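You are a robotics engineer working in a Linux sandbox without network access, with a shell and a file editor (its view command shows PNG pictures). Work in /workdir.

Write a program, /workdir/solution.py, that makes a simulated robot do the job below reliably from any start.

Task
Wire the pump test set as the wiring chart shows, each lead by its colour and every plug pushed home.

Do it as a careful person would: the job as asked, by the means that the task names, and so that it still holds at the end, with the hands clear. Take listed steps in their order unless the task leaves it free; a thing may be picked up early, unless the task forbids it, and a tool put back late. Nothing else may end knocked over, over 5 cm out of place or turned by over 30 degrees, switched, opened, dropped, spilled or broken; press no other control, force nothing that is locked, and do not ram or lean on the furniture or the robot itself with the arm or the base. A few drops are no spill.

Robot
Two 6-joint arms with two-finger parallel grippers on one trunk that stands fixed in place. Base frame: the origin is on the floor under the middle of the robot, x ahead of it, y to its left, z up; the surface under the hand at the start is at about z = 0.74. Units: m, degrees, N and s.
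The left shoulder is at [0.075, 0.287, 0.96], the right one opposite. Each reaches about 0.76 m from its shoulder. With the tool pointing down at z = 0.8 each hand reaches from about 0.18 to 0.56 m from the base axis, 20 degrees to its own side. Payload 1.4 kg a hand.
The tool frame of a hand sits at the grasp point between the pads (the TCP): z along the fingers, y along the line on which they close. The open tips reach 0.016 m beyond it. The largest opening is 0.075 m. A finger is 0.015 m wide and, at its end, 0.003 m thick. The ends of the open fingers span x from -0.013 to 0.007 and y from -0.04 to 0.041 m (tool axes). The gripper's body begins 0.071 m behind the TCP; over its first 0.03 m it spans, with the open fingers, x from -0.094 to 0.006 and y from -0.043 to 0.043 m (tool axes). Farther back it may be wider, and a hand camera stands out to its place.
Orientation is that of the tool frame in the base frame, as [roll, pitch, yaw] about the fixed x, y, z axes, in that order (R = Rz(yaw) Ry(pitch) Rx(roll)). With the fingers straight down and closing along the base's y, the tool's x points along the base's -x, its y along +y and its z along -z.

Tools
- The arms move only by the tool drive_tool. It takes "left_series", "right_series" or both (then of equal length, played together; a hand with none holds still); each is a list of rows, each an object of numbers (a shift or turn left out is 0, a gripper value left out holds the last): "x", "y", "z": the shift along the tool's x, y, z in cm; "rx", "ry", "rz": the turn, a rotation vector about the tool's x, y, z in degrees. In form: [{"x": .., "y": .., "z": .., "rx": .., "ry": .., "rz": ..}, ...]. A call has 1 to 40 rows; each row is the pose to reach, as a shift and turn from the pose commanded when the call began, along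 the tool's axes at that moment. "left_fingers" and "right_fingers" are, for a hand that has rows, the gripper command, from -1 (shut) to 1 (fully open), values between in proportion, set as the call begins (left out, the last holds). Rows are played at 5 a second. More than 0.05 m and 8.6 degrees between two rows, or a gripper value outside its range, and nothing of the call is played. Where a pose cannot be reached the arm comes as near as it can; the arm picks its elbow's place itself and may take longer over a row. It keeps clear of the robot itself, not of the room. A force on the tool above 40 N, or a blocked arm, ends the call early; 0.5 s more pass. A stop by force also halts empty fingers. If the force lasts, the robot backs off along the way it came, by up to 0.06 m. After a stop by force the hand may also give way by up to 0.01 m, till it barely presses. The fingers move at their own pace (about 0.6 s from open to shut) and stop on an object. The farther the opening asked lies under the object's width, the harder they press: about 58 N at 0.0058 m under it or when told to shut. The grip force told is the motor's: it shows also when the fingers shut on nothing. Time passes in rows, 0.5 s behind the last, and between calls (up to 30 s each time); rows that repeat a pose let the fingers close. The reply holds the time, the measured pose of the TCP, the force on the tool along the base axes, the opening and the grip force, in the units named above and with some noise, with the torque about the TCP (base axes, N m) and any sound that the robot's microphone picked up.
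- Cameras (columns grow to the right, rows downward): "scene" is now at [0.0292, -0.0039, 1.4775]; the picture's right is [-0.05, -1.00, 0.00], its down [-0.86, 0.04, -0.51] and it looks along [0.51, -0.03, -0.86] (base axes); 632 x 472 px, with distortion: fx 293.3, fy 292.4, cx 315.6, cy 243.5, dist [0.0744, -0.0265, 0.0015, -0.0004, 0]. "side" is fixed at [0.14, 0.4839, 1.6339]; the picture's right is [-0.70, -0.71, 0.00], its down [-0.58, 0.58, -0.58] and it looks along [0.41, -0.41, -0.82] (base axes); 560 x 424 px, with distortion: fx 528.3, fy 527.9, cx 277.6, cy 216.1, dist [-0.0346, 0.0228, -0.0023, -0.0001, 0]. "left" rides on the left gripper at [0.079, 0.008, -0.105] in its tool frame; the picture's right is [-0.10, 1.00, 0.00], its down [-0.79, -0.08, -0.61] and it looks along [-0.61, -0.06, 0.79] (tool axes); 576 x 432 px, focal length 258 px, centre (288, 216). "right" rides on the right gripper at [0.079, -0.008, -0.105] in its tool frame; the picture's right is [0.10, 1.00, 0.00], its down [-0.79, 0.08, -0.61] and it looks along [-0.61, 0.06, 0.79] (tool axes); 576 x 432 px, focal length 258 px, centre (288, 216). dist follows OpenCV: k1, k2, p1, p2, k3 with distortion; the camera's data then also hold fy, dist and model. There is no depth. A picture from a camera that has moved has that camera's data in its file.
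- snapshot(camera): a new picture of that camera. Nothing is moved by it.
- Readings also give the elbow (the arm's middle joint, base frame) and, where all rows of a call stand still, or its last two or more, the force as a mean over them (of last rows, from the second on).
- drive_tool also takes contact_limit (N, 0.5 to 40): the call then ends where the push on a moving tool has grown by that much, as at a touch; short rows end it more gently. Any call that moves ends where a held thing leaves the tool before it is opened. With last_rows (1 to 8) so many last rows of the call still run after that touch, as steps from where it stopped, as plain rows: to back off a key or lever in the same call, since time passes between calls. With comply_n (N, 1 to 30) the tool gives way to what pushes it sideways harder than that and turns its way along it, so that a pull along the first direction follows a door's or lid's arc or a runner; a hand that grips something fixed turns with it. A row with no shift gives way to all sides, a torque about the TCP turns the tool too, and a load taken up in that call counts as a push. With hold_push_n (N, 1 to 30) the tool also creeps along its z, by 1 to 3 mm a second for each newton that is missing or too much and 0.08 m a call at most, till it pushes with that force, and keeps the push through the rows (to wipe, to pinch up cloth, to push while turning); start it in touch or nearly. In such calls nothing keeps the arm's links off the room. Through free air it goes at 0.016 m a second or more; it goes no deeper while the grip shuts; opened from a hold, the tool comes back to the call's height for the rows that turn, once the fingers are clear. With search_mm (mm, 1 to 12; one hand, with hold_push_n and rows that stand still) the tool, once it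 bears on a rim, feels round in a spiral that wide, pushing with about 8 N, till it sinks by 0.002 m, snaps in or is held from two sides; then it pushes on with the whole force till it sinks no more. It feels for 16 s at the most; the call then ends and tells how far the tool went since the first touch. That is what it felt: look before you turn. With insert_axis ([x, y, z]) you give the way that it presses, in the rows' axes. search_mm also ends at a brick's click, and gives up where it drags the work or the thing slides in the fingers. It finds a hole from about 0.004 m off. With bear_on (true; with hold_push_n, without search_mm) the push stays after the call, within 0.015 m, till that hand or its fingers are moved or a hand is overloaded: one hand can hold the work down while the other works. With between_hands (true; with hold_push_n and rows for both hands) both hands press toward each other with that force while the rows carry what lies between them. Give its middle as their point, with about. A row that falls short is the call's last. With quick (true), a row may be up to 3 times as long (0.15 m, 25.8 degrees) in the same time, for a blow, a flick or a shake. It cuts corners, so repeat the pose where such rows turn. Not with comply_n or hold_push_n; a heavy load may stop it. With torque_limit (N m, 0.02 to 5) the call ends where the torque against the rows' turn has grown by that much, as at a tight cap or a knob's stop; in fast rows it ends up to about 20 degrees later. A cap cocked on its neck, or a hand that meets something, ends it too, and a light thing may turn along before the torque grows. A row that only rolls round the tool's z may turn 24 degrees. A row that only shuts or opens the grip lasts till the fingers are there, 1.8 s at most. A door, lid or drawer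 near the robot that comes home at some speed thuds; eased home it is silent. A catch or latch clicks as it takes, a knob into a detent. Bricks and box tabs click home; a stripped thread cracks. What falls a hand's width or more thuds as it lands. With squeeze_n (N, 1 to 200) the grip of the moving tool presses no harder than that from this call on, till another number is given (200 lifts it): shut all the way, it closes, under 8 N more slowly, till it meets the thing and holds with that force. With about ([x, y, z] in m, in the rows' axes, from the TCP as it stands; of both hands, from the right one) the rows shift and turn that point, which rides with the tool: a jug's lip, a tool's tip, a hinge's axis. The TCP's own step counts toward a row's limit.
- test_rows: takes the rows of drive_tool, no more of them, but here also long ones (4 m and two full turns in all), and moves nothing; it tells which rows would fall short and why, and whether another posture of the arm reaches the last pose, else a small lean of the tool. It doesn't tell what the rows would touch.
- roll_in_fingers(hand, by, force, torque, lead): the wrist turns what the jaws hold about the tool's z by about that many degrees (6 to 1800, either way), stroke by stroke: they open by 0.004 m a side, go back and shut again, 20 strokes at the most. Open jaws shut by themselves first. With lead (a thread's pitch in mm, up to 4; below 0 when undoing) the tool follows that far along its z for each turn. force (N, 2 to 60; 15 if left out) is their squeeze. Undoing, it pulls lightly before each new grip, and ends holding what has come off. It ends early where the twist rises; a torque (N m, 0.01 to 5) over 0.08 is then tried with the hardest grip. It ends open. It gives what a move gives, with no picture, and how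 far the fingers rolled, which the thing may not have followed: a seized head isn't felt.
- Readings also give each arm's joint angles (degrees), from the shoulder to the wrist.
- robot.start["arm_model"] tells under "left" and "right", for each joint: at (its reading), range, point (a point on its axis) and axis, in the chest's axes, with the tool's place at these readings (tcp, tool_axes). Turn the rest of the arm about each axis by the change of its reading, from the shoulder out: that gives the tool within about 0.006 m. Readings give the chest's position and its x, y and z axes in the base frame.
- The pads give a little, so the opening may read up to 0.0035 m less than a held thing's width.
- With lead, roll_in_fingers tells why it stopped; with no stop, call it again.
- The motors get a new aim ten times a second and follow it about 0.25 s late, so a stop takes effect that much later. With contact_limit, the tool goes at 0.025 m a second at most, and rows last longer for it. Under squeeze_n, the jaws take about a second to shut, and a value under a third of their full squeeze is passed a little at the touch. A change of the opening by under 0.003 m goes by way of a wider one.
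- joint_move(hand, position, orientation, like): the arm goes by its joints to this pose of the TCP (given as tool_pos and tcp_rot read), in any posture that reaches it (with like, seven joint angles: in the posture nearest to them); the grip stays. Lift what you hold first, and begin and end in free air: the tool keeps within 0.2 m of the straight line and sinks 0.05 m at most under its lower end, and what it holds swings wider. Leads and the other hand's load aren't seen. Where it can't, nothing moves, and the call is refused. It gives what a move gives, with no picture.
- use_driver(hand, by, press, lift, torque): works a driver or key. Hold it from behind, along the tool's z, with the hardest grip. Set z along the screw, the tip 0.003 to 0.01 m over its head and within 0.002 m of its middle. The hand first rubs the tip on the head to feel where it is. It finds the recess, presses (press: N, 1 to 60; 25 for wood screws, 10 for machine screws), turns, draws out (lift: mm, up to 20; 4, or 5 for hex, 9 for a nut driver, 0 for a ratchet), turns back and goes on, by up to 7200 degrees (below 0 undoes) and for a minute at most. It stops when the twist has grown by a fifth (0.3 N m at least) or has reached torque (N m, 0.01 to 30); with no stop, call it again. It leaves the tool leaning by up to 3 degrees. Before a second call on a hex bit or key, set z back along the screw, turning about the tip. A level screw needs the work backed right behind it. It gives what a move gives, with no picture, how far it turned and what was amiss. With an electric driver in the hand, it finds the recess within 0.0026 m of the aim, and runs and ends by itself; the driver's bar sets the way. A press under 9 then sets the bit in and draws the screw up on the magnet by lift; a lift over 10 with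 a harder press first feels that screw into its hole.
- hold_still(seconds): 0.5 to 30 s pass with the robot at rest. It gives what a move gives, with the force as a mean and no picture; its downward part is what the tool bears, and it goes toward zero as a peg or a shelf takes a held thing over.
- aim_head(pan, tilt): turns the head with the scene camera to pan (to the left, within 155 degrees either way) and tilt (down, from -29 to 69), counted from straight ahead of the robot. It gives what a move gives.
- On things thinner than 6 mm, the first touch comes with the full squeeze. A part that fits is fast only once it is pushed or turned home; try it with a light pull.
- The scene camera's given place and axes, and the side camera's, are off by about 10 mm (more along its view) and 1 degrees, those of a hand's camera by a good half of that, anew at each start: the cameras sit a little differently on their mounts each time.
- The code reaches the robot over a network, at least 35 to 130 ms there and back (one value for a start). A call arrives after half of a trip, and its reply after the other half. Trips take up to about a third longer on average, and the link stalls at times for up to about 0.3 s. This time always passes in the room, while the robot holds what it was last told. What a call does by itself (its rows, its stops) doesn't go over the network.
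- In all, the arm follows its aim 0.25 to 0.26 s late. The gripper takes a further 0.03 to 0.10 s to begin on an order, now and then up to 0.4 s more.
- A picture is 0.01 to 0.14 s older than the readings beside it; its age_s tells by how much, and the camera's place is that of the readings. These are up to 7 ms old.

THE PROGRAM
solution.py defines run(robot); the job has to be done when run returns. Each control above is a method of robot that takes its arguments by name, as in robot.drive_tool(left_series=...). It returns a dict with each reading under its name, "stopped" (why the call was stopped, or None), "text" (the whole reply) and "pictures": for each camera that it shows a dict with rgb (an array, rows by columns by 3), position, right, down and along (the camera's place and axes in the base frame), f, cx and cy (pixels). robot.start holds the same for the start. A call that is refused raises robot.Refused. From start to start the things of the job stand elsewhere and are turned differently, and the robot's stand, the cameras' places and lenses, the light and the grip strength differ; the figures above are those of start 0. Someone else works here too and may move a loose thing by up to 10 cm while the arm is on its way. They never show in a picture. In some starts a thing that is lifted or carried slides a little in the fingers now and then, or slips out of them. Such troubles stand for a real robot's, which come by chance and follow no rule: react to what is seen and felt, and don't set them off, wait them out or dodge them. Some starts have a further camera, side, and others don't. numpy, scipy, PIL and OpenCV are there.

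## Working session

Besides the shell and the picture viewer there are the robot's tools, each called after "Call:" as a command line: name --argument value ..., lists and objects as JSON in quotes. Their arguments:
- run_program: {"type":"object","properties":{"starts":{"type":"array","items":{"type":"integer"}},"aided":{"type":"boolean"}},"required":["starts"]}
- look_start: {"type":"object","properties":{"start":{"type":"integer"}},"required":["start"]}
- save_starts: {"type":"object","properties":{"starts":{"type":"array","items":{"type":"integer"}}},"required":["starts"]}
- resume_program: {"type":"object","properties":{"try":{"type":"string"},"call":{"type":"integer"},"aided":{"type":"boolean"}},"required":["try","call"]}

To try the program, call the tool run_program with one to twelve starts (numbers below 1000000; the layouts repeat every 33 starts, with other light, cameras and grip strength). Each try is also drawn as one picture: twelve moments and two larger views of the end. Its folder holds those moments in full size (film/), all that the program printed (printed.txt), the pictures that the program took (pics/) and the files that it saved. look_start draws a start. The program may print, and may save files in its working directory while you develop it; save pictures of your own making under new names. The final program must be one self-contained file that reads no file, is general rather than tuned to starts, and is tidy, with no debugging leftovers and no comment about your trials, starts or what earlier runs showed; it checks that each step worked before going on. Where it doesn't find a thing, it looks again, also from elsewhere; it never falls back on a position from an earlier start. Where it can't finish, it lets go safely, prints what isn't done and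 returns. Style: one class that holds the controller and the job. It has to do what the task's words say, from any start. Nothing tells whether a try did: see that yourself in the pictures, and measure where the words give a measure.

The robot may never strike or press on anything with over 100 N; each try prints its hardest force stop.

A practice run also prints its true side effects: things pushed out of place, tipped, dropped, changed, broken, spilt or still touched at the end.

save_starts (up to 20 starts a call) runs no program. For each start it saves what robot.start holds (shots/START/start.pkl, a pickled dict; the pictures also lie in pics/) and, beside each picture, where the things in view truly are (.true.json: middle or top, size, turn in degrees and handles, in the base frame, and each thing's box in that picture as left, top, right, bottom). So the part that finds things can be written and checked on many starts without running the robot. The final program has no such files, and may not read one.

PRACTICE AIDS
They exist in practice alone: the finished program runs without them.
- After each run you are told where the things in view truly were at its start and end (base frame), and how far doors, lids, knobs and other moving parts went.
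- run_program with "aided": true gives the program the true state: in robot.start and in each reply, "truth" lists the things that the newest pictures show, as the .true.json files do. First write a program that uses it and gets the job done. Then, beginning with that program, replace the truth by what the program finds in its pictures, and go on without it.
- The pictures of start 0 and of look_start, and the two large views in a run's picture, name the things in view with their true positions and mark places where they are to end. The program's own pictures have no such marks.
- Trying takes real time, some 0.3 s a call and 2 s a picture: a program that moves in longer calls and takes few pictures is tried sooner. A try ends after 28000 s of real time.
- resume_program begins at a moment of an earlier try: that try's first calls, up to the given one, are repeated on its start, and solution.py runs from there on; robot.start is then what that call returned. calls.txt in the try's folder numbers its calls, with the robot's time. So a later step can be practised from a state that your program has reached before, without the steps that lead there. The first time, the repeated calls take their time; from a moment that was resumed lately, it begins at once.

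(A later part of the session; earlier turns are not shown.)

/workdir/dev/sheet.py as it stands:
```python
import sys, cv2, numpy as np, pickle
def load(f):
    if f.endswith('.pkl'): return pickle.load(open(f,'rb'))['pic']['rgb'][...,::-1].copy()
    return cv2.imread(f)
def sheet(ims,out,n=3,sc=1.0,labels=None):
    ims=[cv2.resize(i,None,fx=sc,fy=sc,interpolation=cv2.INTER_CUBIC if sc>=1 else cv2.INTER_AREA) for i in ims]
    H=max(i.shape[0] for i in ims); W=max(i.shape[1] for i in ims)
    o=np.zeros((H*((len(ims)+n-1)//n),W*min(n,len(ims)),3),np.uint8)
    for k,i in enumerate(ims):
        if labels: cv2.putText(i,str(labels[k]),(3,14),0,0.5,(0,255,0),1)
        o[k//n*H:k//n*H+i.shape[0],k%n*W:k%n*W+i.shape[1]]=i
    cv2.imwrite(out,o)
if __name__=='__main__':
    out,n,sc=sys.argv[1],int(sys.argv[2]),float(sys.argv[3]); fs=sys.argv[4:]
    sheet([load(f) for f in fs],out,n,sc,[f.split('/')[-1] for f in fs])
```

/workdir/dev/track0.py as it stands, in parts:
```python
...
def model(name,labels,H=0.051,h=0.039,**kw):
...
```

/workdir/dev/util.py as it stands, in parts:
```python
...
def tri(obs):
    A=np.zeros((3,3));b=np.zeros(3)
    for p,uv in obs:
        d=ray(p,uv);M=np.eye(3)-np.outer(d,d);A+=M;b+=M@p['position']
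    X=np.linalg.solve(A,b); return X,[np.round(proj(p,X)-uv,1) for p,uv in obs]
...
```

View /workdir/v/a.png

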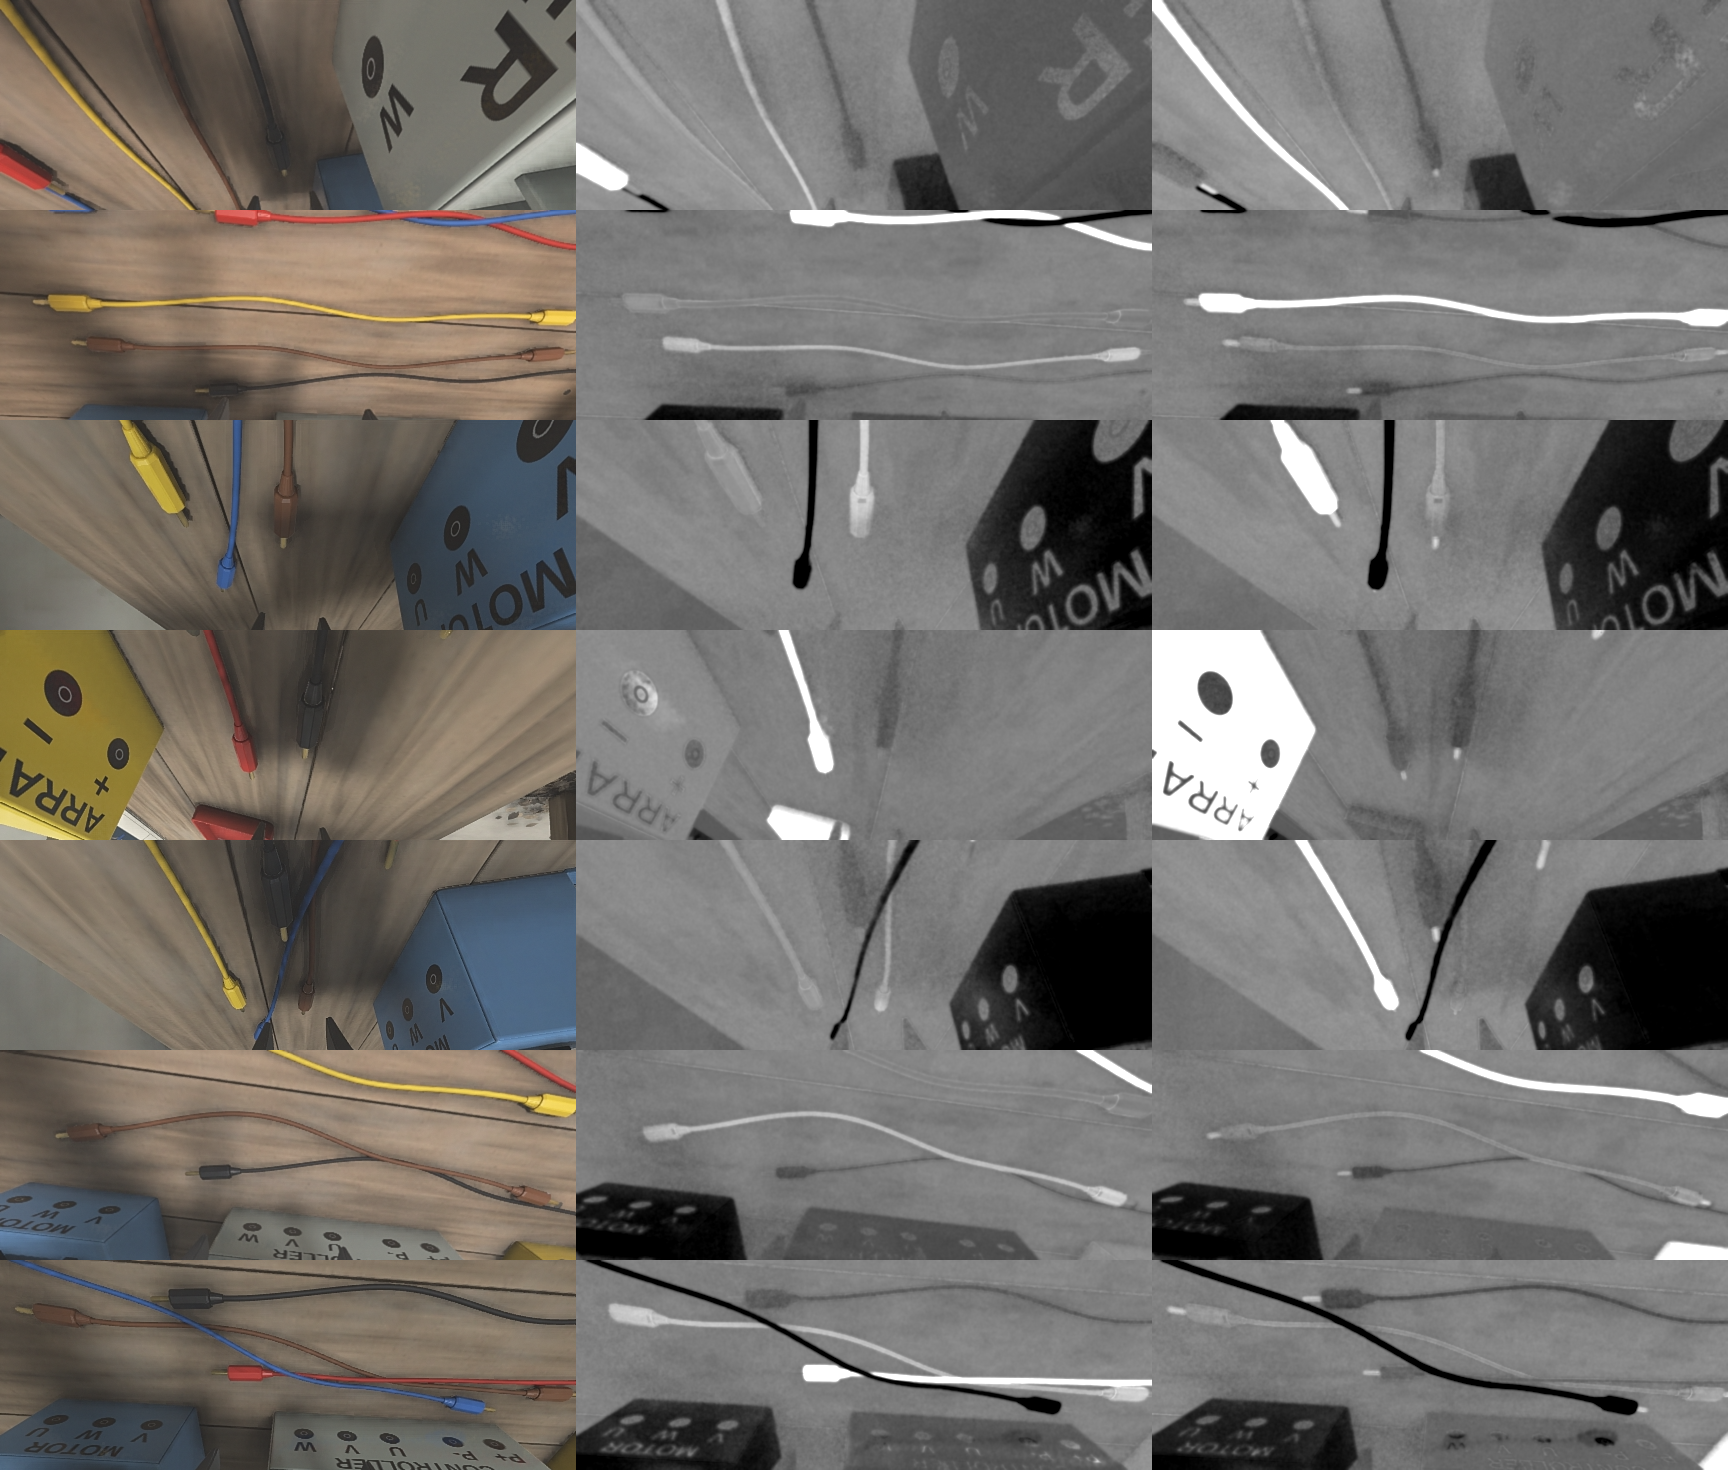

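```bash
cd /workdir; cat > dev/a5.py <<'E'
import sys; sys.path.insert(0,'dev')
from util import *
import glob
def toolpic(f,h,s):
    st=pickle.load(open(f'shots/{s}/start.pkl','rb')); p0=st['pictures'][h]
    R=Rot.from_euler('xyz',st[h+'_tcp_rot'],degrees=True).as_matrix()
    d=pickle.load(open(f,'rb')); p=dict(d['pic'])
    for k in('right','down','along'): p[k]=R.T@p0[k]
    p['position']=R.T@(p0['position']-st[h+'_tool_pos'])
    return p,d['read'][h+'_finger_gap']
for s in range(4):
  for h in('left','right'):
    p,g=toolpic(glob.glob(f'runs/017_start{s}/*{h}_shut*')[0],h,s); print(s,h,g,p['position'],p['right'],p['along'])
po,go=toolpic('runs/017_start5/011_left_face.pkl','left',5); ps,gs=toolpic('runs/017_start5/013_left_shut.pkl','left',5)
for sg,pts in((-1,[((214,199),(267,195)),((189,234),(252,227)),((107,312),(188,309)),((94,333),(180,329)),((221,215),(271,210)),((150,332),(238,328))]),(1,[((355,187),(300,192)),((380,218),(315,222)),((460,285),(373,295)),((496,341),(390,348)),((288,335),(195,337))])):
    for a,b in pts:
        A=dict(po,position=po['position']-[0,sg*go/2,0]); Bp=dict(ps,position=ps['position']-[0,sg*gs/2,0])
        print(sg,tri([(A,np.array(a)),(Bp,np.array(b))]))
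E
python3 dev/a5.py
```

```text
0 left 0.0149 [ 0.0786  0.0069 -0.1048] [-0.097   0.9953 -0.0006] [-0.6086 -0.0589  0.7913]
0 right 0.015 [ 0.079  -0.007  -0.1053] [ 0.0971  0.9953 -0.0005] [-0.6084  0.0598  0.7914]
1 left 0.0156 [ 0.0784  0.0068 -0.1051] [-0.0996  0.995  -0.    ] [-0.6105 -0.0611  0.7897]
1 right 0.0151 [ 0.0787 -0.0073 -0.1054] [ 0.0956  0.9954 -0.0003] [-0.6112  0.059   0.7893]
2 left 0.0149 [ 0.0802  0.0086 -0.1049] [-0.0972  0.9953 -0.0009] [-0.6097 -0.059   0.7904]
2 right 0.0149 [ 0.0796 -0.0087 -0.1053] [ 0.0975  0.9952 -0.0002] [-0.6102  0.0599  0.79  ]
3 left 0.0153 [ 0.0802  0.008  -0.1049] [-0.0974  0.9951 -0.0001] [-0.61   -0.0598  0.7902]
3 right 0.0147 [ 0.0792 -0.0087 -0.1052] [0.098  0.9951 0.0012] [-0.6098  0.0591  0.7904]
-1 (array([ 0.0044, -0.003 ,  0.0147]), [array([0. , 0.2]), array([-0. , -0.2])])
-1 (array([ 0.0057, -0.0077, -0.0146]), [array([-0.1, -1.1]), array([0.1, 1.1])])
-1 (array([ 0.0036, -0.0266, -0.053 ]), [array([-0.2,  0.8]), array([ 0.1, -0.9])])
-1 (array([ 0.0031, -0.0272, -0.0602]), [array([-0.1,  0.3]), array([ 0. , -0.3])])
-1 (array([-0.0075, -0.0024,  0.0161]), [array([-0.1, -0.5]), array([0. , 0.5])])
-1 (array([ 0.0022, -0.008 , -0.0604]), [array([-0.1,  0.3]), array([ 0. , -0.3])])
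1 (array([ 0.0044, -0.0001,  0.015 ]), [array([-0. ,  0.2]), array([-0. , -0.2])])
1 (array([ 0.0037,  0.0059, -0.0114]), [array([-0. , -0.5]), array([0. , 0.5])])
1 (array([ 0.0016,  0.0227, -0.0498]), [array([0.7, 2.4]), array([-0.5, -2.4])])
1 (array([ 0.0017,  0.0228, -0.0686]), [array([0.4, 1. ]), array([-0.2, -1. ])])
1 (array([ 0.0027, -0.0366, -0.0635]), [array([-0. , -1.4]), array([-0.2,  1.4])])
```

```bash
mkdir -p /workdir/src; cd /workdir; cat > src/p1_head.py <<'E'
"""Wire the pump test set: find the boxes, read their labels, and plug in five leads.

Poses are 4 x 4 matrices. A plug's frame lies where its pin leaves the body, a socket's
frame on the panel; both have x along the pin and z up, so they coincide when it is home.
"""
from itertools import product
from types import SimpleNamespace as Record

import cv2
import numpy as np
from numpy.linalg import inv, norm
from scipy.optimize import linear_sum_assignment
from scipy.spatial.transform import Rotation

HANDS = ("left", "right")
SIDE = {"left": 1, "right": -1}
TABLE = 0.74

# The wiring chart: the two sockets of each lead.
CHART = {
    "red": (("ARRAY", "+"), ("CONTROLLER", "P+")),
    "black": (("ARRAY", "_"), ("CONTROLLER", "P-")),
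    "brown": (("CONTROLLER", "U"), ("MOTOR", "U")),
    "blue": (("CONTROLLER", "V"), ("MOTOR", "V")),
    "yellow": (("CONTROLLER", "W"), ("MOTOR", "W")),
}

# Front panels: width, sockets from left to right, and the labels to be found over them.
PANELS = {
    "ARRAY": (0.096, (0.021, -0.021), ("+", "_")),
    "CONTROLLER": (0.234, (0.09, 0.05, -0.01, -0.05, -0.09), ("P+", "P-", "U", "V", "W")),
    "MOTOR": (0.136, (0.042, 0.0, -0.042), ("U", "V", "W")),
}
SOCKET_HEIGHT, SOCKET_RADIUS, PANEL_TOP = 0.045, 0.009, 0.054
LABEL_LINE, TITLE_LINE, LETTER_UNIT, INK_PIXEL = 0.0147, 0.0355, 0.00094, 0.00025

# Plugs and leads.
PIN, BODY, BOOT, PLUG_RADIUS, CABLE_RADIUS, CABLE = 0.016, 0.032, 0.010, 0.0066, 0.0025, 0.40

# One finger in the tool frame, with y counted outward from its pad.
FINGER_BACK = np.array([(0.005, 0.0028, 0.015), (0.0045, 0.0068, -0.013),
                        (0.003, 0.0247, -0.051), (0.0025, 0.026, -0.068)])
FINGER_FRONT = np.array([(0.005, 0, 0.015), (-0.0075, 0, 0.016), (-0.044, 0, -0.027),
                         (-0.064, 0, -0.041), (-0.089, 0, -0.048)])
FULL_GAP = 0.075


def arc(x, y, a, b, start, end):
    angles = np.radians(np.linspace(start, end, 16))
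    return list(zip(x + a * np.cos(angles), y + b * np.sin(angles)))


def bowl(low, right):
    bend = arc(right - 3.4, (12.95 + low) / 2, 3.4, (12.95 - low) / 2, 90, -90)
    return [(2.8, 12.95), *bend, (2.8, low)]


# The lettering of the panels as (advance, strokes); "_" is the long minus sign.
STEM = [(2.85, -2), (2.85, 16)]
GLYPHS = {
    "A": (14.8, [[(1.3, -2), (7.4, 14.4), (13.5, -2)], [(4, 4.7), (11, 4.7)]]),
    "C": (14.8, [arc(7.9, 7.05, 5.6, 6.1, 30, 330)]),
    "E": (13.7, [STEM, [(2.8, 12.95), (11.2, 12.95)], [(2.8, 7.1), (10.6, 7.1)],
                 [(2.8, 1.15), (11.6, 1.15)]]),
    "L": (12.5, [STEM, [(2.8, 1.15), (10.7, 1.15)]]),
    "M": (17.1, [STEM, [(3.4, 15), (8.5, 0.2), (13.7, 15)], [(14.3, -2), (14.3, 16)]]),
    "N": (14.8, [STEM, [(3, 14), (11.9, 0)], [(12.1, -2), (12.1, 16)]]),
    "O": (15.9, [arc(7.95, 7.05, 5.65, 6.1, 0, 180), arc(7.95, 7.05, 5.65, 6.1, 180, 360)]),
    "P": (13.7, [STEM, bowl(6.1, 11.5)]),
    "R": (14.8, [STEM, bowl(6.5, 12.1), [(8.8, 6.3), (13.8, -2)]]),
    "T": (12.5, [[(6.25, -2), (6.25, 13)], [(1.5, 12.95), (11, 12.95)]]),
    "U": (14.8, [[(2.7, 16), *arc(7.4, 5.2, 4.7, 4.2, 180, 360), (12.1, 16)]]),
    "V": (13.7, [[(1, 16), (6.85, 0), (12.7, 16)]]),
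    "W": (19.3, [[(1.1, 16), (5.4, -0.4), (9.65, 14.4), (13.9, -0.4), (18.2, 16)]]),
    "Y": (13.7, [[(0.8, 16), (6.85, 6.2), (12.9, 16)], [(6.85, 6.2), (6.85, -2)]]),
    "+": (12.0, [[(2, 6.8), (10, 6.8)], [(6, 2.8), (6, 10.8)]]),
    "-": (6.8, [[(2, 5.3), (4.8, 5.3)]]),
    "_": (12.0, [[(1, 5.6), (11, 5.6)]]),
}


def frame(position=(0, 0, 0), yaw=0.0, roll=0.0, tilt=0.0):
    """A pose turned to the left by yaw, rolled about its x, then with its x raised by tilt."""
    pose = np.eye(4)
    pose[:3, :3] = Rotation.from_euler("ZXY", [yaw, roll, -tilt], degrees=True).as_matrix()
    pose[:3, 3] = position
    return pose


def hand_frame(position, yaw=0.0, roll=0.0, tilt=0.0):
    """A tool pose: fingers straight down at tilt 0, pointing along yaw at tilt 90."""
    return frame(position, yaw, roll, tilt) @ np.diag([-1.0, 1, -1, 1])


def twist(step):
    pose = frame(step[:3])
    pose[:3, :3] = Rotation.from_rotvec(step[3:]).as_matrix()
    return pose


def untwist(pose):
    return np.r_[pose[:3, 3], Rotation.from_matrix(pose[:3, :3]).as_rotvec()]


def carry(pose, points):
    return np.asarray(points) @ pose[:3, :3].T + pose[:3, 3]


def heading(pose):
    return np.degrees(np.arctan2(pose[1, 0], pose[0, 0]))


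def doubt(millimetres, degrees):
    """The covariance of a pose, along and about its own axes."""
    return np.diag(np.r_[np.ones(3) * millimetres / 1000, np.ones(3) * np.radians(degrees)] ** 2)


def project(view, points):
    local = (np.asarray(points) - view.eye[:3, 3]) @ view.eye[:3, :3]
    return view.centre + view.focal * local[..., :2] / np.maximum(local[..., 2:], 1e-3)


def sample(image, pixels):
    grid = np.clip(pixels, -9, 9999).astype(np.float32).reshape(len(pixels), -1, 2)
    values = cv2.remap(image, grid, None, cv2.INTER_LINEAR, borderMode=cv2.BORDER_REPLICATE)
    return values.reshape(pixels.shape[:-1] + image.shape[2:])


def segments(line, length):
    """Cut a polyline into pieces of about that length: (starts, ends)."""
    cuts = [np.linspace(a, b, max(2, int(round(norm(b - a) / length)) + 1))
            for a, b in zip(line[:-1], line[1:])]
    return np.vstack([cut[:-1] for cut in cuts]), np.vstack([cut[1:] for cut in cuts])


def ramp(value, zero, one):
    return np.clip((value - zero) / (one - zero), 0, 1)


E
cat > src/p3_see.py <<'E'
    # ------------------------------------------------------------------ seeing

    def look(self, hand):
        """A picture of a hand's camera with the tool's pose and a mask of the usable pixels."""
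        picture = self.robot.snapshot(camera=hand)["pictures"][hand]
        return self.make_view(hand, picture, self.gap(hand))

    @staticmethod
    def camera_pose(picture):
        pose = frame(picture["position"])
        axes = np.array([picture["right"], picture["down"], picture["along"]]).T
        pose[:3, :3] = Rotation.from_matrix(axes).as_matrix()
        return pose

    def make_view(self, hand, picture, gap):
        tool = self.camera_pose(picture) @ inv(self.told_mount[hand])
        rgb = picture["rgb"].astype(np.float32)
        tones = np.log(np.maximum(cv2.GaussianBlur(rgb, (0, 0), 0.7) - VEIL, 6))
        view = Record(hand=hand, tool=tool, eye=tool @ self.mount[hand], focal=picture["f"],
                      centre=np.array([picture["cx"], picture["cy"]]), rgb=rgb,
                      dark=-np.log(rgb.mean(axis=2) + 5), chroma=-np.diff(tones, axis=2),
                      free=np.ones(rgb.shape[:2], np.float32))
        view.free[:2] = view.free[-2:] = view.free[:, :2] = view.free[:, -2:] = 0
        for side in (1, -1):
            back, front = (self.finger(part, side, gap) for part in (FINGER_BACK, FINGER_FRONT))
            self.blank(view, carry(tool, np.r_[back[:2], front[:3]]))
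            self.blank(view, carry(tool, np.r_[back[1:], front[2:]]))
        body = np.array(list(product((0.008, -0.09), (-0.046, 0.046), (-0.058, -0.11))))
        self.blank(view, carry(tool, body))
        return view

    @staticmethod
    def finger(points, side, gap):
        return (points + [0, gap / 2, 0]) * [1, side, 1]

    @staticmethod
    def blank(view, corners):
        """Mark the pixels behind a convex thing as unusable."""
        hull = cv2.convexHull(np.clip(project(view, corners), -9e3, 9e3).round().astype(np.int32))
        cv2.fillConvexPoly(view.free, hull, 0)
        cv2.polylines(view.free, [hull], True, 0, 4)

    @staticmethod
    def edge_pixels(view, pose, edges):
        """The middles and outward normals, in the picture, of a model's edge pieces."""
        start, end = (project(view, carry(pose, points)) for points in edges)
        along = (end - start) / np.maximum(norm(end - start, axis=1, keepdims=True), 1e-6)
        return (start + end) / 2, along[:, ::-1] * [1, -1]

    def fit(self, view, image, outline, pose, cov, reaches, contrast, masked=True, guess=None):
        """Refine a pose so that the model's outline lies on falling edges of the image.

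        pose and cov are what is known beforehand. Returns the new pose, its covariance,
        and the share of the visible outline that has found its edge.
        """
        known, pose = pose, pose if guess is None else guess
        weight = np.zeros((7, 7))
        weight[:6, :6], weight[6, 6] = inv(cov), 1 / 0.4 ** 2
        for reach in reaches:
            edges = outline(pose)
            pixels, normals = self.edge_pixels(view, pose, edges)
            steps = np.arange(-reach - 1, reach + 1.01, 0.25)
            lines = pixels[:, None] + steps[:, None] * normals[:, None]
            profile = sample(image, lines)
            fall, steps = profile[:, :-8] - profile[:, 8:], steps[4:-4]
            best = np.argmax(fall * (1 - 0.4 * (steps / reach) ** 2), axis=1)
            peak = fall[np.arange(len(best)), best]
            near = np.abs(steps - steps[best, None]) <= 1.25
            crest = np.maximum(fall - 0.6 * peak[:, None], 0) * near + 1e-9
            offset = crest @ steps / crest.sum(axis=1)
            visible = np.ones(len(best), bool)
            if masked:
                visible = sample(view.free, pixels[:, None])[:, 0] > 0.9
            found = visible & (peak > contrast) & (best > 0) & (best < len(steps) - 1)
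            middles = (edges[0] + edges[1]) / 2
            moved = [project(view, carry(pose @ twist(step), middles)) for step in np.eye(6) * 1e-5]
            rest = project(view, carry(pose, middles))
            slopes = np.c_[np.sum((moved - rest) * normals, axis=2).T / 1e-5, np.ones(len(best))]
            pull, step = weight @ np.r_[untwist(inv(pose) @ known), 0], np.zeros(7)
            for _ in range(4):
                trust = found / (1 + ((offset - slopes @ step) / (0.4 * reach)) ** 2) ** 2
                information = slopes.T @ (trust[:, None] * slopes) + weight
                step = np.linalg.solve(information, slopes.T @ (trust * offset) + pull)
            pose = pose @ twist(step)
        self.debug = pixels, normals, offset - slopes @ step, found, visible, step[6]
        matched = found & (np.abs(offset - slopes @ step) < 0.9)
        return pose, inv(information)[:6, :6], matched.sum() / max(visible.sum(), 12)

    def calibrate(self, view):
        """Find how the camera sits on the hand from the outline of the open fingers."""
        line = np.r_[FINGER_BACK[2::-1], FINGER_FRONT[:3]]
        line[0] = 0.7 * line[0] + 0.3 * line[1]
        gap = self.gap(view.hand)
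        pieces = [segments(self.finger(line, side, gap)[::-side], 0.002) for side in (1, -1)]
        edges = [np.vstack(part) for part in zip(*pieces)]
        pixels, normals = self.edge_pixels(view, view.tool, edges)
        shifts = np.array(list(product(np.arange(-24, 25, 1.5), repeat=2)))
        inside, outside = (sample(view.dark, shifts[:, None] + pixels + normals * step)
                           for step in (-2.5, 2.5))
        shift = shifts[np.argmax(np.clip(inside - outside, -0.3, 0.3).sum(axis=1))]
        distance = (inv(view.eye) @ view.tool)[2, 3]
        guess = frame(view.eye[:3, :2] @ shift * distance / view.focal * 0.9) @ view.tool
        tool, _, share = self.fit(view, view.dark, lambda pose: edges, view.tool, doubt(6, 0.7),
                                  (6, 6, 4, 3, 2, 2), 0.1, masked=False, guess=guess)
        if share > 0.6:
            self.mount[view.hand] = inv(tool) @ view.eye
        return share > 0.6

    # ------------------------------------------------------------------ panels

    @staticmethod
    def draw_panel(name, labels):
        """The ink on a panel, from its top down to just below the sockets."""
        width, places, _ = PANELS[name]
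        ink = np.zeros((round((PANEL_TOP + 0.012) / INK_PIXEL), round(width / INK_PIXEL)), np.uint8)

        def pixels(points):
            spots = (np.array(points) * [1, -1] + [width / 2, PANEL_TOP]) / INK_PIXEL - 0.5
            return np.round(spots * 16).astype(np.int32)

        words = [(name, 0, TITLE_LINE)] + [(w, -y, LABEL_LINE) for w, y in zip(labels, places)]
        for word, middle, line in words:
            layer = np.zeros_like(ink)
            left = middle - LETTER_UNIT * sum(GLYPHS[letter][0] for letter in word) / 2
            for advance, strokes in map(GLYPHS.get, word):
                lines = [pixels(np.array(stroke) * LETTER_UNIT + [left, line]) for stroke in strokes]
                cv2.polylines(layer, lines, False, 255, 9, cv2.LINE_AA, 4)
                left += advance * LETTER_UNIT
            top, bottom = pixels([(0, line + 14.2 * LETTER_UNIT), (0, line)])[:, 1] // 16 + 1
            ink[top:bottom] |= layer[top:bottom]
        for y in places:
            cv2.circle(ink, pixels((-y, 0)), int(SOCKET_RADIUS / INK_PIXEL * 16), 255, -1,
                       cv2.LINE_AA, 4)
        return ink.astype(np.float32) / 255

    def panel_model(self, name, labels=()):
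        """A panel's ink as a template of 1 mm pixels and as edge pieces in its own frame."""
        ink = self.draw_panel(name, labels)
        fine = cv2.resize(cv2.GaussianBlur(ink, (0, 0), 1.2), None, fx=2, fy=2) > 0.5
        starts, ends = [], []
        for contour in cv2.findContours(fine.astype(np.uint8), cv2.RETR_LIST,
                                        cv2.CHAIN_APPROX_NONE)[0]:
            spots = (contour[::-12, 0] + 0.5) * INK_PIXEL / 2
            line = np.c_[np.zeros(len(spots)), [PANELS[name][0] / 2, PANEL_TOP] - spots]
            starts.append(line)
            ends.append(np.roll(line, -1, axis=0))
        template = cv2.resize(ink, None, fx=0.25, fy=0.25, interpolation=cv2.INTER_AREA)
        return Record(name=name, labels=labels, edges=(np.vstack(starts), np.vstack(ends)),
                      template=cv2.GaussianBlur(template, (0, 0), 0.9))

    @staticmethod
    def rectify(view, pose, size, margin):
        """The ink that the picture shows on a panel's plane, in pixels of 1 mm."""
        (rows, columns), (wider, taller) = size, margin
        y, z = np.meshgrid(columns / 2 - 0.5 - np.arange(-wider, columns + wider),
                           PANEL_TOP * 1000 - 0.5 - np.arange(-taller, rows + taller))
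        pixels = project(view, carry(pose, np.stack([0 * y, y, z], axis=2) / 1000))
        ink = cv2.morphologyEx(sample(view.dark, pixels), cv2.MORPH_TOPHAT, np.ones((21, 21)))
        return np.minimum(ink, 0.35) * sample(view.free, pixels)

    def match_panel(self, view, model, poses, margin):
        """Search the planes of these poses for a panel: (likeness, its pose)."""
        found = []
        for pose in poses:
            ink = self.rectify(view, pose, model.template.shape, margin)
            scores = cv2.matchTemplate(ink + 1e-3 * (np.indices(ink.shape)[1] % 2 > 0).astype(
                np.float32), model.template, cv2.TM_CCOEFF_NORMED)
            _, score, _, spot = cv2.minMaxLoc(scores)
            found.append((score, pose @ frame(np.r_[0, np.subtract(margin, spot) / 1000])))
        return max(found, key=lambda item: item[0])

    def fit_panel(self, view, model, pose, cov, guess=None, reaches=(4, 3, 2.5, 2, 1.5, 1.5)):
        return self.fit(view, view.dark, lambda _: model.edges, pose, cov, reaches, 0.05,
                        guess=guess)

    def find_panel(self, view, name):
        """Look for a box anywhere ahead of the camera and read its labels, or give None."""
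        model, (x, y, _) = self.panel_model(name), view.eye[:3, 3]
        planes = [frame((x + ahead, y, TABLE + SOCKET_HEIGHT), yaw)
                  for ahead in np.arange(0.14, 0.40, 0.016) for yaw in (-18, -6, 6, 18)]
        score, pose = self.match_panel(view, model, planes, (200, 24))
        planes = [pose @ frame((ahead, 0, 0), yaw)
                  for ahead in (-0.012, -0.006, 0, 0.006, 0.012) for yaw in (-8, -4, 0, 4, 8)]
        score, pose = self.match_panel(view, model, planes, (12, 12))
        pose, cov, share = self.fit_panel(view, model, pose, doubt(15, (3, 3, 8)))
        labels, lead = self.read_labels(view, name, pose)
        self.debug2 = score, share, lead, labels, pose
        if score < 0.55 or share < 0.6 or lead < 0.03:
            return None
        box = self.panel_model(name, labels)
        box.pose, _, box.share = self.fit_panel(view, box, pose, doubt(15, (3, 3, 8)))
        box.lead = lead
        return box

    def read_labels(self, view, name, pose):
        """The labels from left to right, and how far that reading leads any swap of two."""
        width, places, words = PANELS[name]
        scores = np.zeros((len(places), len(words)))
        for column, word in enumerate(words):
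            template = self.panel_model(name, [word] * len(places)).template
            ink = self.rectify(view, pose, template.shape, (0, 0))
            for row, y in enumerate(places):
                middle = round((width / 2 - y) * 1000)
                scores[row, column] = cv2.matchTemplate(
                    ink[21:44, middle - 16:middle + 16], template[23:42, middle - 14:middle + 14],
                    cv2.TM_CCOEFF_NORMED).max()
        order = linear_sum_assignment(-scores)[1]
        scores = scores[:, order]
        swaps = np.diag(scores)[:, None] + np.diag(scores) - scores - scores.T
        lead = np.min(swaps + 9 * np.eye(len(order))) * (np.diag(scores).min() > 0.6)
        return [words[index] for index in order], lead

E
cat > dev/off.py <<'E'
"""offline harness"""
import sys,glob,pickle,time,re; sys.path.insert(0,'/workdir/dev')
import numpy as np, cv2
from sheet import sheet
from util import zoom
np.set_printoptions(precision=4,suppress=True,linewidth=170)
import os
def src(parts): return ''.join(open('/workdir/src/'+p).read() for p in parts)
def load(extra=()):
    code=src(['p1_head.py'])+'''
VEIL=20
class W:
    def __init__(s,st):
        s.told_mount={}; s.g={h:.075 for h in HANDS}
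        for h in HANDS:
            T=frame(st[h+'_tool_pos']); T[:3,:3]=Rotation.from_euler('xyz',st[h+'_tcp_rot'],degrees=True).as_matrix()
            s.told_mount[h]=inv(T)@s.camera_pose(st['pictures'][h])
        s.mount=dict(s.told_mount); s.boxes={}
    def gap(s,h): return s.g[h]
    def view(s,f):
        d=pickle.load(open(f,'rb')); h=os.path.basename(f).split('_')[1]; s.g[h]=d['read'][h+'_finger_gap']
        v=s.make_view(h,d['pic'],s.g[h]); v.truth=d['snap'].get('truth'); return v
'''+src(['p3_see.py',*extra])
    g={'os':os,'pickle':pickle}; exec(compile(code,'gen','exec'),g); open('/workdir/v/gen.py','w').write(code); return g
def start(s): return pickle.load(open(f'/workdir/shots/{s}/start.pkl','rb'))
def overlay(v,dbg,box=None,sc=3,gam=0.7):
    px,n,r,found,vis,sw=dbg
    if box is None:
        lo=np.maximum(px.min(0)-12,0).astype(int); hi=np.minimum(px.max(0)+12,[576,432]).astype(int); box=(*lo,*hi)
    im=np.clip((v.rgb[...,::-1]/255)**gam*270,0,255).astype(np.uint8)
    z=cv2.resize(im[box[1]:box[3],box[0]:box[2]],None,fx=sc,fy=sc,interpolation=cv2.INTER_CUBIC)
    for p,nn,rr,f,vv in zip(px,n,r,found,vis):
        q=tuple(((p-box[:2]+.5)*sc).astype(int)); 
        cv2.circle(z,q,1,(0,255,0) if f and abs(rr)<.9 else (0,0,255) if vv else (255,128,0),-1)
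    return z
E
cat > dev/t1.py <<'E'
import sys; sys.path.insert(0,'dev')
from off import *
globals().update(load())
ims=[];RS=[]
for s in range(11):
    w=W(start(s))
    for h in HANDS:
        out=[]
        for f in sorted(glob.glob(f'runs/017_start{s}/*{h}_face*'))+sorted(glob.glob(f'runs/017_start{s}/*{h}_top*'))[:1]:
            w.mount=dict(w.told_mount); v=w.view(f); ok=w.calibrate(v)
            d=untwist(w.mount[h]@inv(w.told_mount[h])); px,n,r,found,vis,sw=w.debug
            out.append(f'{ok} {np.round(d[:3]*1000,1)} {np.round(np.degrees(d[3:]),1)} {np.mean(found&(abs(r)<.9)):.2f} {sw:.2f}')
            if 'face' in f: RS.append(np.where(found,r,np.nan))
            if s<2 and len(out)==1: ims.append(overlay(v,w.debug))
        print(s,h,' | '.join(out))
print(np.round(np.nanmean(RS,0),1)); print(np.round(np.nanstd(RS,0),1))
sheet(ims,'v/a.png',2)
E
python3 dev/t1.py
```

```text
Traceback (most recent call last):
  File "/workdir/dev/t1.py", line 10, in <module>
    w.mount=dict(w.told_mount); v=w.view(f); ok=w.calibrate(v)
                                                ~~~~~~~~~~~^^^
  File "gen", line 255, in calibrate
  File "gen", line 236, in fit
  File "gen", line 97, in twist
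  File "scipy/spatial/transform/_rotation.pyx", line 1280, in scipy.spatial.transform._rotation.Rotation.from_rotvec
ValueError: Expected `rot_vec` to have shape (3,) or (N, 3), got (4,)
```

View /workdir/v/a.png

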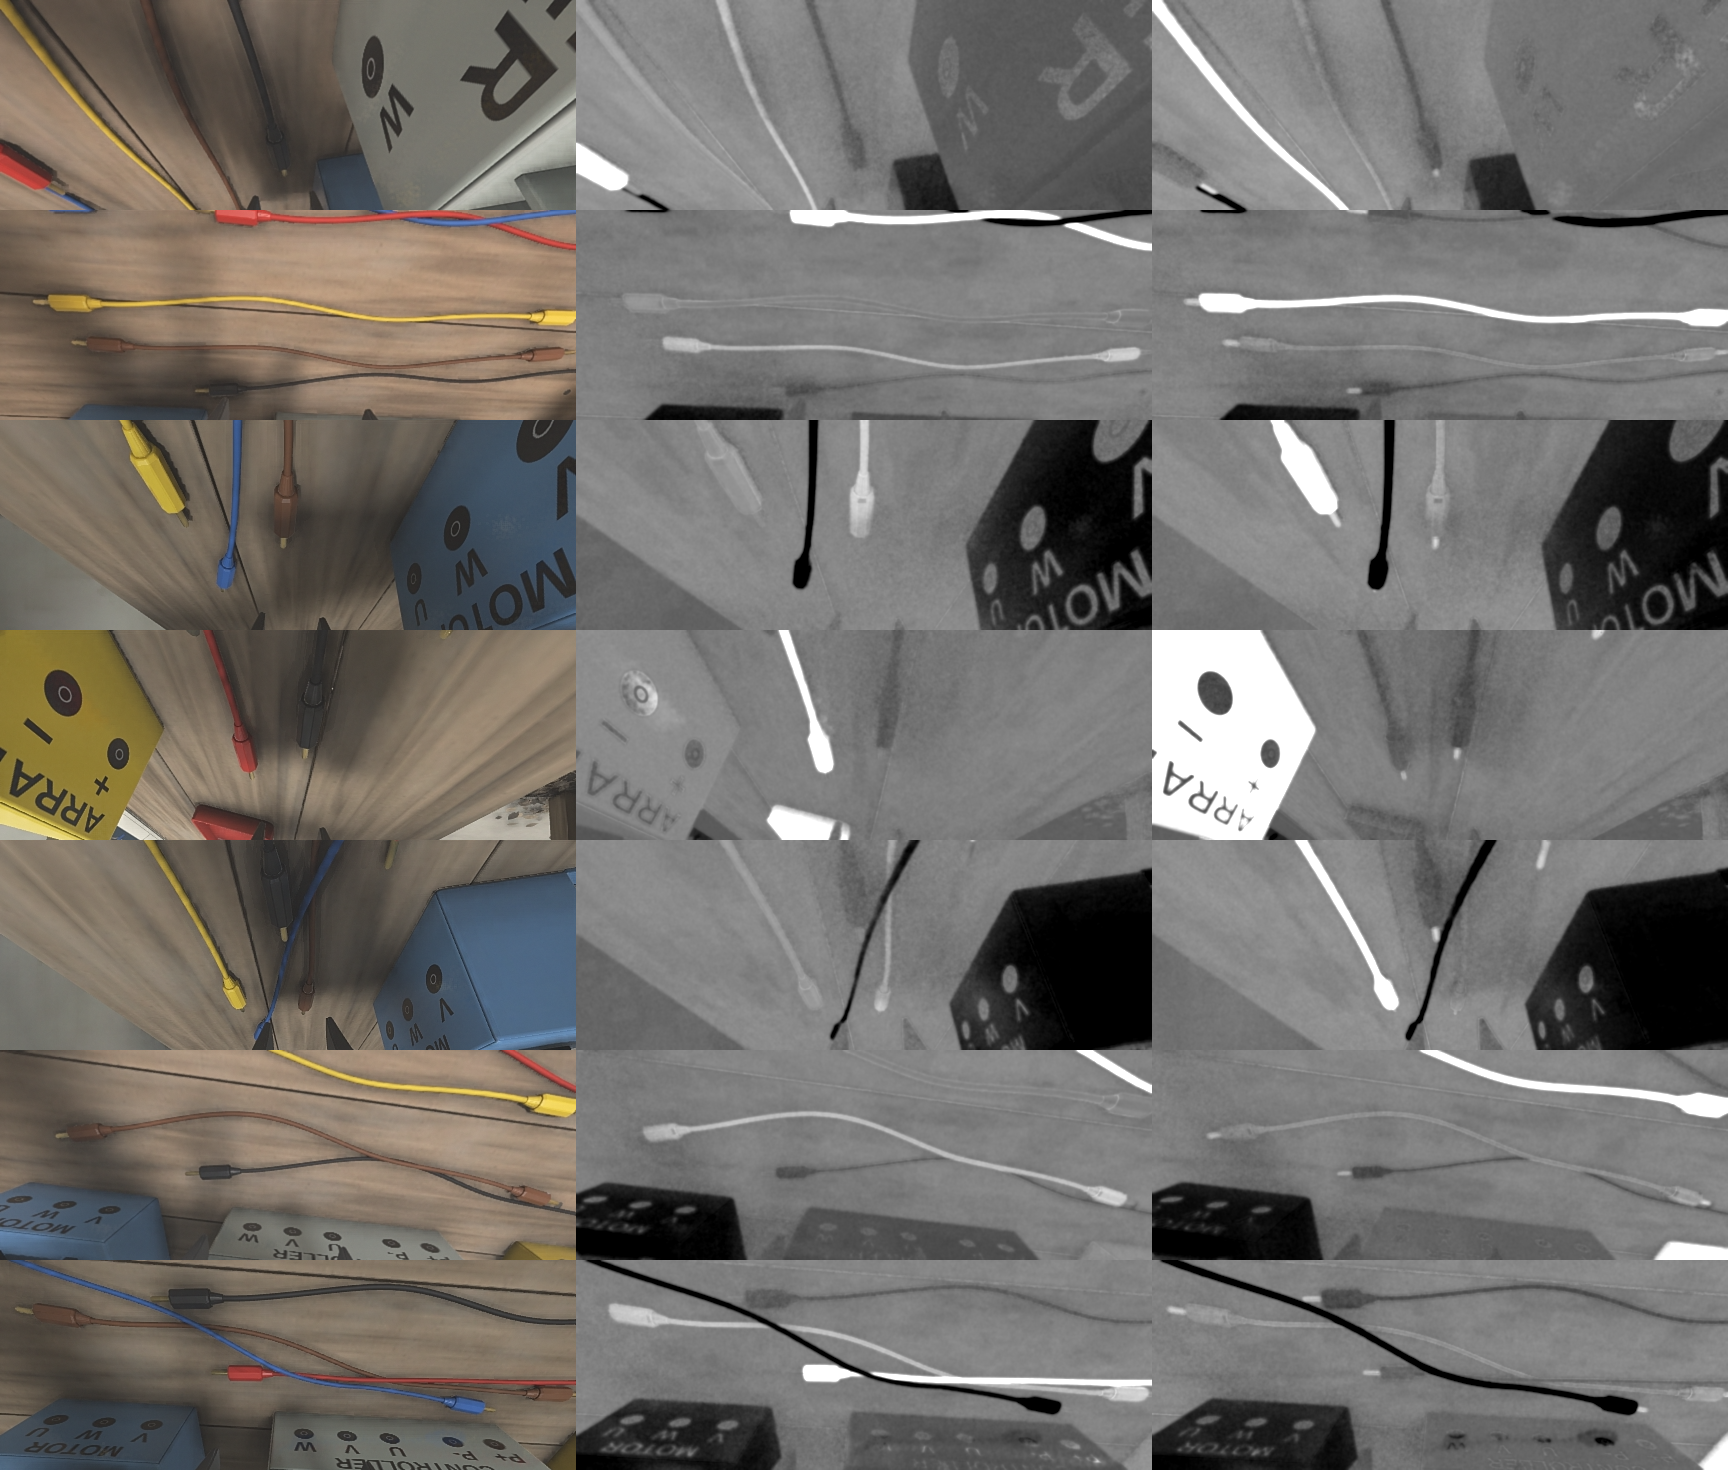

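```bash
cd /workdir; sed -i 's/from_rotvec(step\[3:\])/from_rotvec(step[3:6])/' src/p1_head.py; python3 dev/t1.py
```

```text
0 left True [ 2.9  0.7 -4.9] [-0.1  0.6  0. ] 0.77 -0.25 | True [ 2.9  0.7 -5. ] [-0.1  0.5  0.1] 0.76 -0.26 | True [ 2.9  0.7 -5. ] [-0.1  0.6  0.1] 0.73 -0.22
0 right True [ 0.8  2.  -3.6] [-0.1  0.6  0.1] 0.85 -0.17 | True [ 0.8  2.1 -3.5] [-0.1  0.7  0.1] 0.85 -0.15 | True [ 0.8  2.2 -3.4] [-0.   0.8  0.3] 0.82 -0.14
1 left True [-5.5  1.9 -5.4] [-0.1  1.   0.1] 0.81 -0.25 | True [-5.4  1.9 -5.5] [-0.2  0.9  0.1] 0.80 -0.23 | True [-5.5  1.9 -5.6] [-0.2  0.8 -0.1] 0.74 -0.17
1 right True [ 2.7 -1.7  4.6] [ 0.5  0.5 -0.2] 0.80 -0.40 | True [ 2.7 -1.7  4.7] [ 0.5  0.5 -0.2] 0.76 -0.37 | True [ 2.5 -1.8  4.3] [ 0.4  0.3 -0.4] 0.75 -0.31
2 left True [ 0.8 -1.4 -2.7] [ 0.1  0.6 -0.1] 0.80 -0.27 | True [ 0.9 -1.4 -3.1] [ 0.   0.6 -0.1] 0.81 -0.34 | True [ 1.  -1.4 -3.5] [ 0.1  0.7 -0. ] 0.82 -0.33
2 right True [ 2.1  8.7 -2.3] [ 0.1  0.3 -0.1] 0.72 -0.18 | True [ 2.3  8.7 -2.6] [ 0.1  0.6 -0.1] 0.80 -0.35 | True [ 2.   8.8 -2.3] [ 0.   0.5 -0.1] 0.70 -0.20
3 left True [ 5.  -2.9 -2.5] [0.1 0.6 0. ] 0.85 -0.36 | True [ 5.  -2.9 -2.3] [0.1 0.6 0. ] 0.84 -0.32 | True [ 5.  -2.8 -2.7] [0.1 0.6 0.1] 0.83 -0.22
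3 right True [-3.2  0.5 -2.7] [ 0.5  0.4 -0.3] 0.76 -0.22 | True [-3.2  0.6 -2.8] [ 0.6  0.4 -0.1] 0.77 -0.29 | True [-3.5  0.7 -1.9] [ 0.4  0.6 -0.2] 0.70 -0.26
4 left True [-3.6 -7.8 -0.7] [ 0.1  0.8 -0. ] 0.78 -0.35 | True [-3.6 -7.8 -0.8] [ 0.1  0.8 -0. ] 0.77 -0.37 | True [-3.5 -7.8 -0.8] [ 0.1  0.9 -0.1] 0.77 -0.33
4 right True [ 2.8 -2.  -2. ] [ 0.2  0.9 -0.1] 0.74 -0.44 | True [ 2.8 -2.  -1.9] [ 0.3  0.9 -0. ] 0.77 -0.53 | True [ 2.8 -1.9 -2.2] [0.4 1.  0.1] 0.73 -0.38
5 left True [-0.3  1.6 -0.2] [ 0.   0.5 -0.1] 0.74 -0.35 | True [-0.3  1.7 -0.3] [-0.   0.6 -0. ] 0.76 -0.36 | True [-0.3  1.7 -0.4] [-0.   0.7 -0. ] 0.79 -0.30
5 right True [-0.6 -4.3  2.3] [-0.   0.6  0.3] 0.78 -0.38 | True [-0.6 -4.2  2.1] [0.  0.5 0.3] 0.76 -0.42 | True [-1. -4.  3.] [-0.3  0.7  0.3] 0.71 -0.43
6 left True [-9.4 -5.7  5.8] [ 0.1  0.8 -0. ] 0.74 -0.39 | True [-9.5 -5.7  5.8] [ 0.1  0.8 -0.1] 0.74 -0.40 | True [-9.4 -5.7  5.8] [ 0.1  0.9 -0. ] 0.73 -0.38
6 right True [-3.8 -2.1  8.4] [ 0.4  0.7 -0.1] 0.73 -0.40 | True [-3.8 -2.1  8.4] [ 0.3  0.7 -0.1] 0.72 -0.40 | False [0. 0. 0.] [ 0.  0. -0.] 0.52 0.01
7 left True [  4.3  -0.6 -12.6] [ 0.4  0.8 -0.2] 0.75 -0.34 | True [  4.4  -0.7 -13.2] [ 0.4  0.8 -0.4] 0.80 -0.44 | True [  4.4  -0.6 -13.6] [ 0.4  0.9 -0.2] 0.79 -0.41
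7 right True [-11.1   3.3   5.8] [ 0.2  0.9 -0.2] 0.83 -0.46 | True [-11.1   3.3   5.8] [ 0.2  0.8 -0.1] 0.80 -0.48 | False [0. 0. 0.] [0. 0. 0.] 0.50 0.03
8 left True [-5.1 -4.  -1.8] [-0.1  0.9 -0. ] 0.74 -0.40 | True [-5.2 -4.  -1.9] [-0.1  0.8  0.1] 0.74 -0.42 | True [-5.2 -3.9 -2.1] [-0.1  0.8  0.1] 0.73 -0.38
8 right True [ 3.5 -0.6 -5.3] [ 0.4  0.8 -0.1] 0.84 -0.28 | True [ 3.5 -0.6 -5.2] [ 0.4  0.8 -0.2] 0.80 -0.27 | True [ 3.4 -0.6 -5.3] [ 0.3  0.9 -0.2] 0.73 -0.22
9 left True [-9.7 -2.3  9.8] [-0.   0.7 -0.1] 0.70 -0.54 | False [0. 0. 0.] [-0. -0. -0.] 0.56 0.03 | False [0. 0. 0.] [-0. -0. -0.] 0.50 0.10
9 right True [ 4.9  7.5 -1.6] [-0.3  0.6  0. ] 0.73 -0.27 | True [ 4.8  7.5 -1.5] [-0.3  0.6  0. ] 0.73 -0.27 | True [ 4.6  7.7 -1.3] [-0.3  0.5  0.3] 0.66 -0.13
10 left False [ 0.  0. -0.] [ 0. -0. -0.] 0.55 0.12 | False [ 0.  0. -0.] [ 0. -0. -0.] 0.48 0.10 | False [ 0.  0. -0.] [ 0. -0. -0.] 0.54 0.09
10 right True [-4.8 -1.7  7.4] [0.3 0.4 0.1] 0.74 -0.50 | True [-4.8 -1.8  7.7] [ 0.3  0.5 -0. ] 0.77 -0.43 | True [-4.7 -1.8  7.6] [ 0.3  0.7 -0.1] 0.73 -0.35
[-1.4 -1.4 -1.4 -1.3 -1.2 -1.2 -1.2 -1.1 -1.  -0.9 -0.8 -0.7 -0.5 -0.4 -0.3 -0.1 -0.   0.2  0.2  0.3  0.2  0.2  0.1  0.1  0.1 -0.  -0.1 -0.1  0.   0.2  0.3  0.4  0.3
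 -0.5 -0.8 -1.2 -1.  -1.  -0.8 -0.7 -0.6 -0.6 -0.4 -0.3 -0.1 -0.1  0.1  0.2  0.4  0.5  0.4  0.3  0.3  0.3  0.2  0.1  0.1  0.  -0.1 -0.1 -0.1 -0.2 -0.3 -0.3 -0.3 -0.3
 -0.2 -0.2 -0.1 -0.   0.1  0.1  0.2  0.2  0.3  0.4  0.4  0.5  0.6  0.5  0.3  0.1  0.1 -0.2 -0.3 -0.4 -0.4 -0.5 -0.6 -0.8 -0.9 -1.  -1.1 -0.9 -0.7  0.2  0.4  0.3  0.2
 -0.  -0.   0.1  0.2  0.1  0.2  0.1  0.2  0.2  0.3  0.2  0.1 -0.  -0.1 -0.2 -0.4 -0.5 -0.6 -0.8 -0.8 -0.8 -1.1 -1.  -1.1 -1.2 -1.3 -1.3 -1.3 -1.3]
[0.2 0.2 0.2 0.2 0.5 0.3 0.2 0.2 0.2 0.3 0.3 0.2 0.2 0.2 0.2 0.2 0.2 0.3 0.1 0.2 0.2 0.2 0.1 0.2 0.2 0.2 0.2 0.1 0.4 0.2 0.3 0.3 0.4 0.7 0.5 0.2 0.2 0.2 0.2 0.3 0.2 0.2
 0.2 0.2 0.3 0.3 0.2 0.2 0.2 0.2 0.1 0.1 0.2 0.1 0.1 0.1 0.1 0.1 0.1 0.1 0.1 0.1 0.2 0.2 0.2 0.1 0.1 0.1 0.2 0.1 0.2 0.2 0.1 0.1 0.2 0.2 0.1 0.2 0.3 0.2 0.2 0.2 0.3 0.3
 0.2 0.2 0.3 0.4 0.5 0.3 0.3 0.2 0.3 0.4 0.5 0.6 0.3 0.3 0.3 0.2 0.2 0.2 0.4 0.2 0.3 0.1 0.2 0.2 0.3 0.2 0.2 0.4 0.3 0.3 0.3 0.4 0.2 0.3 0.5 0.6 0.3 0.4 0.6 0.4 0.3 0.3
 0.3 0.3]
```

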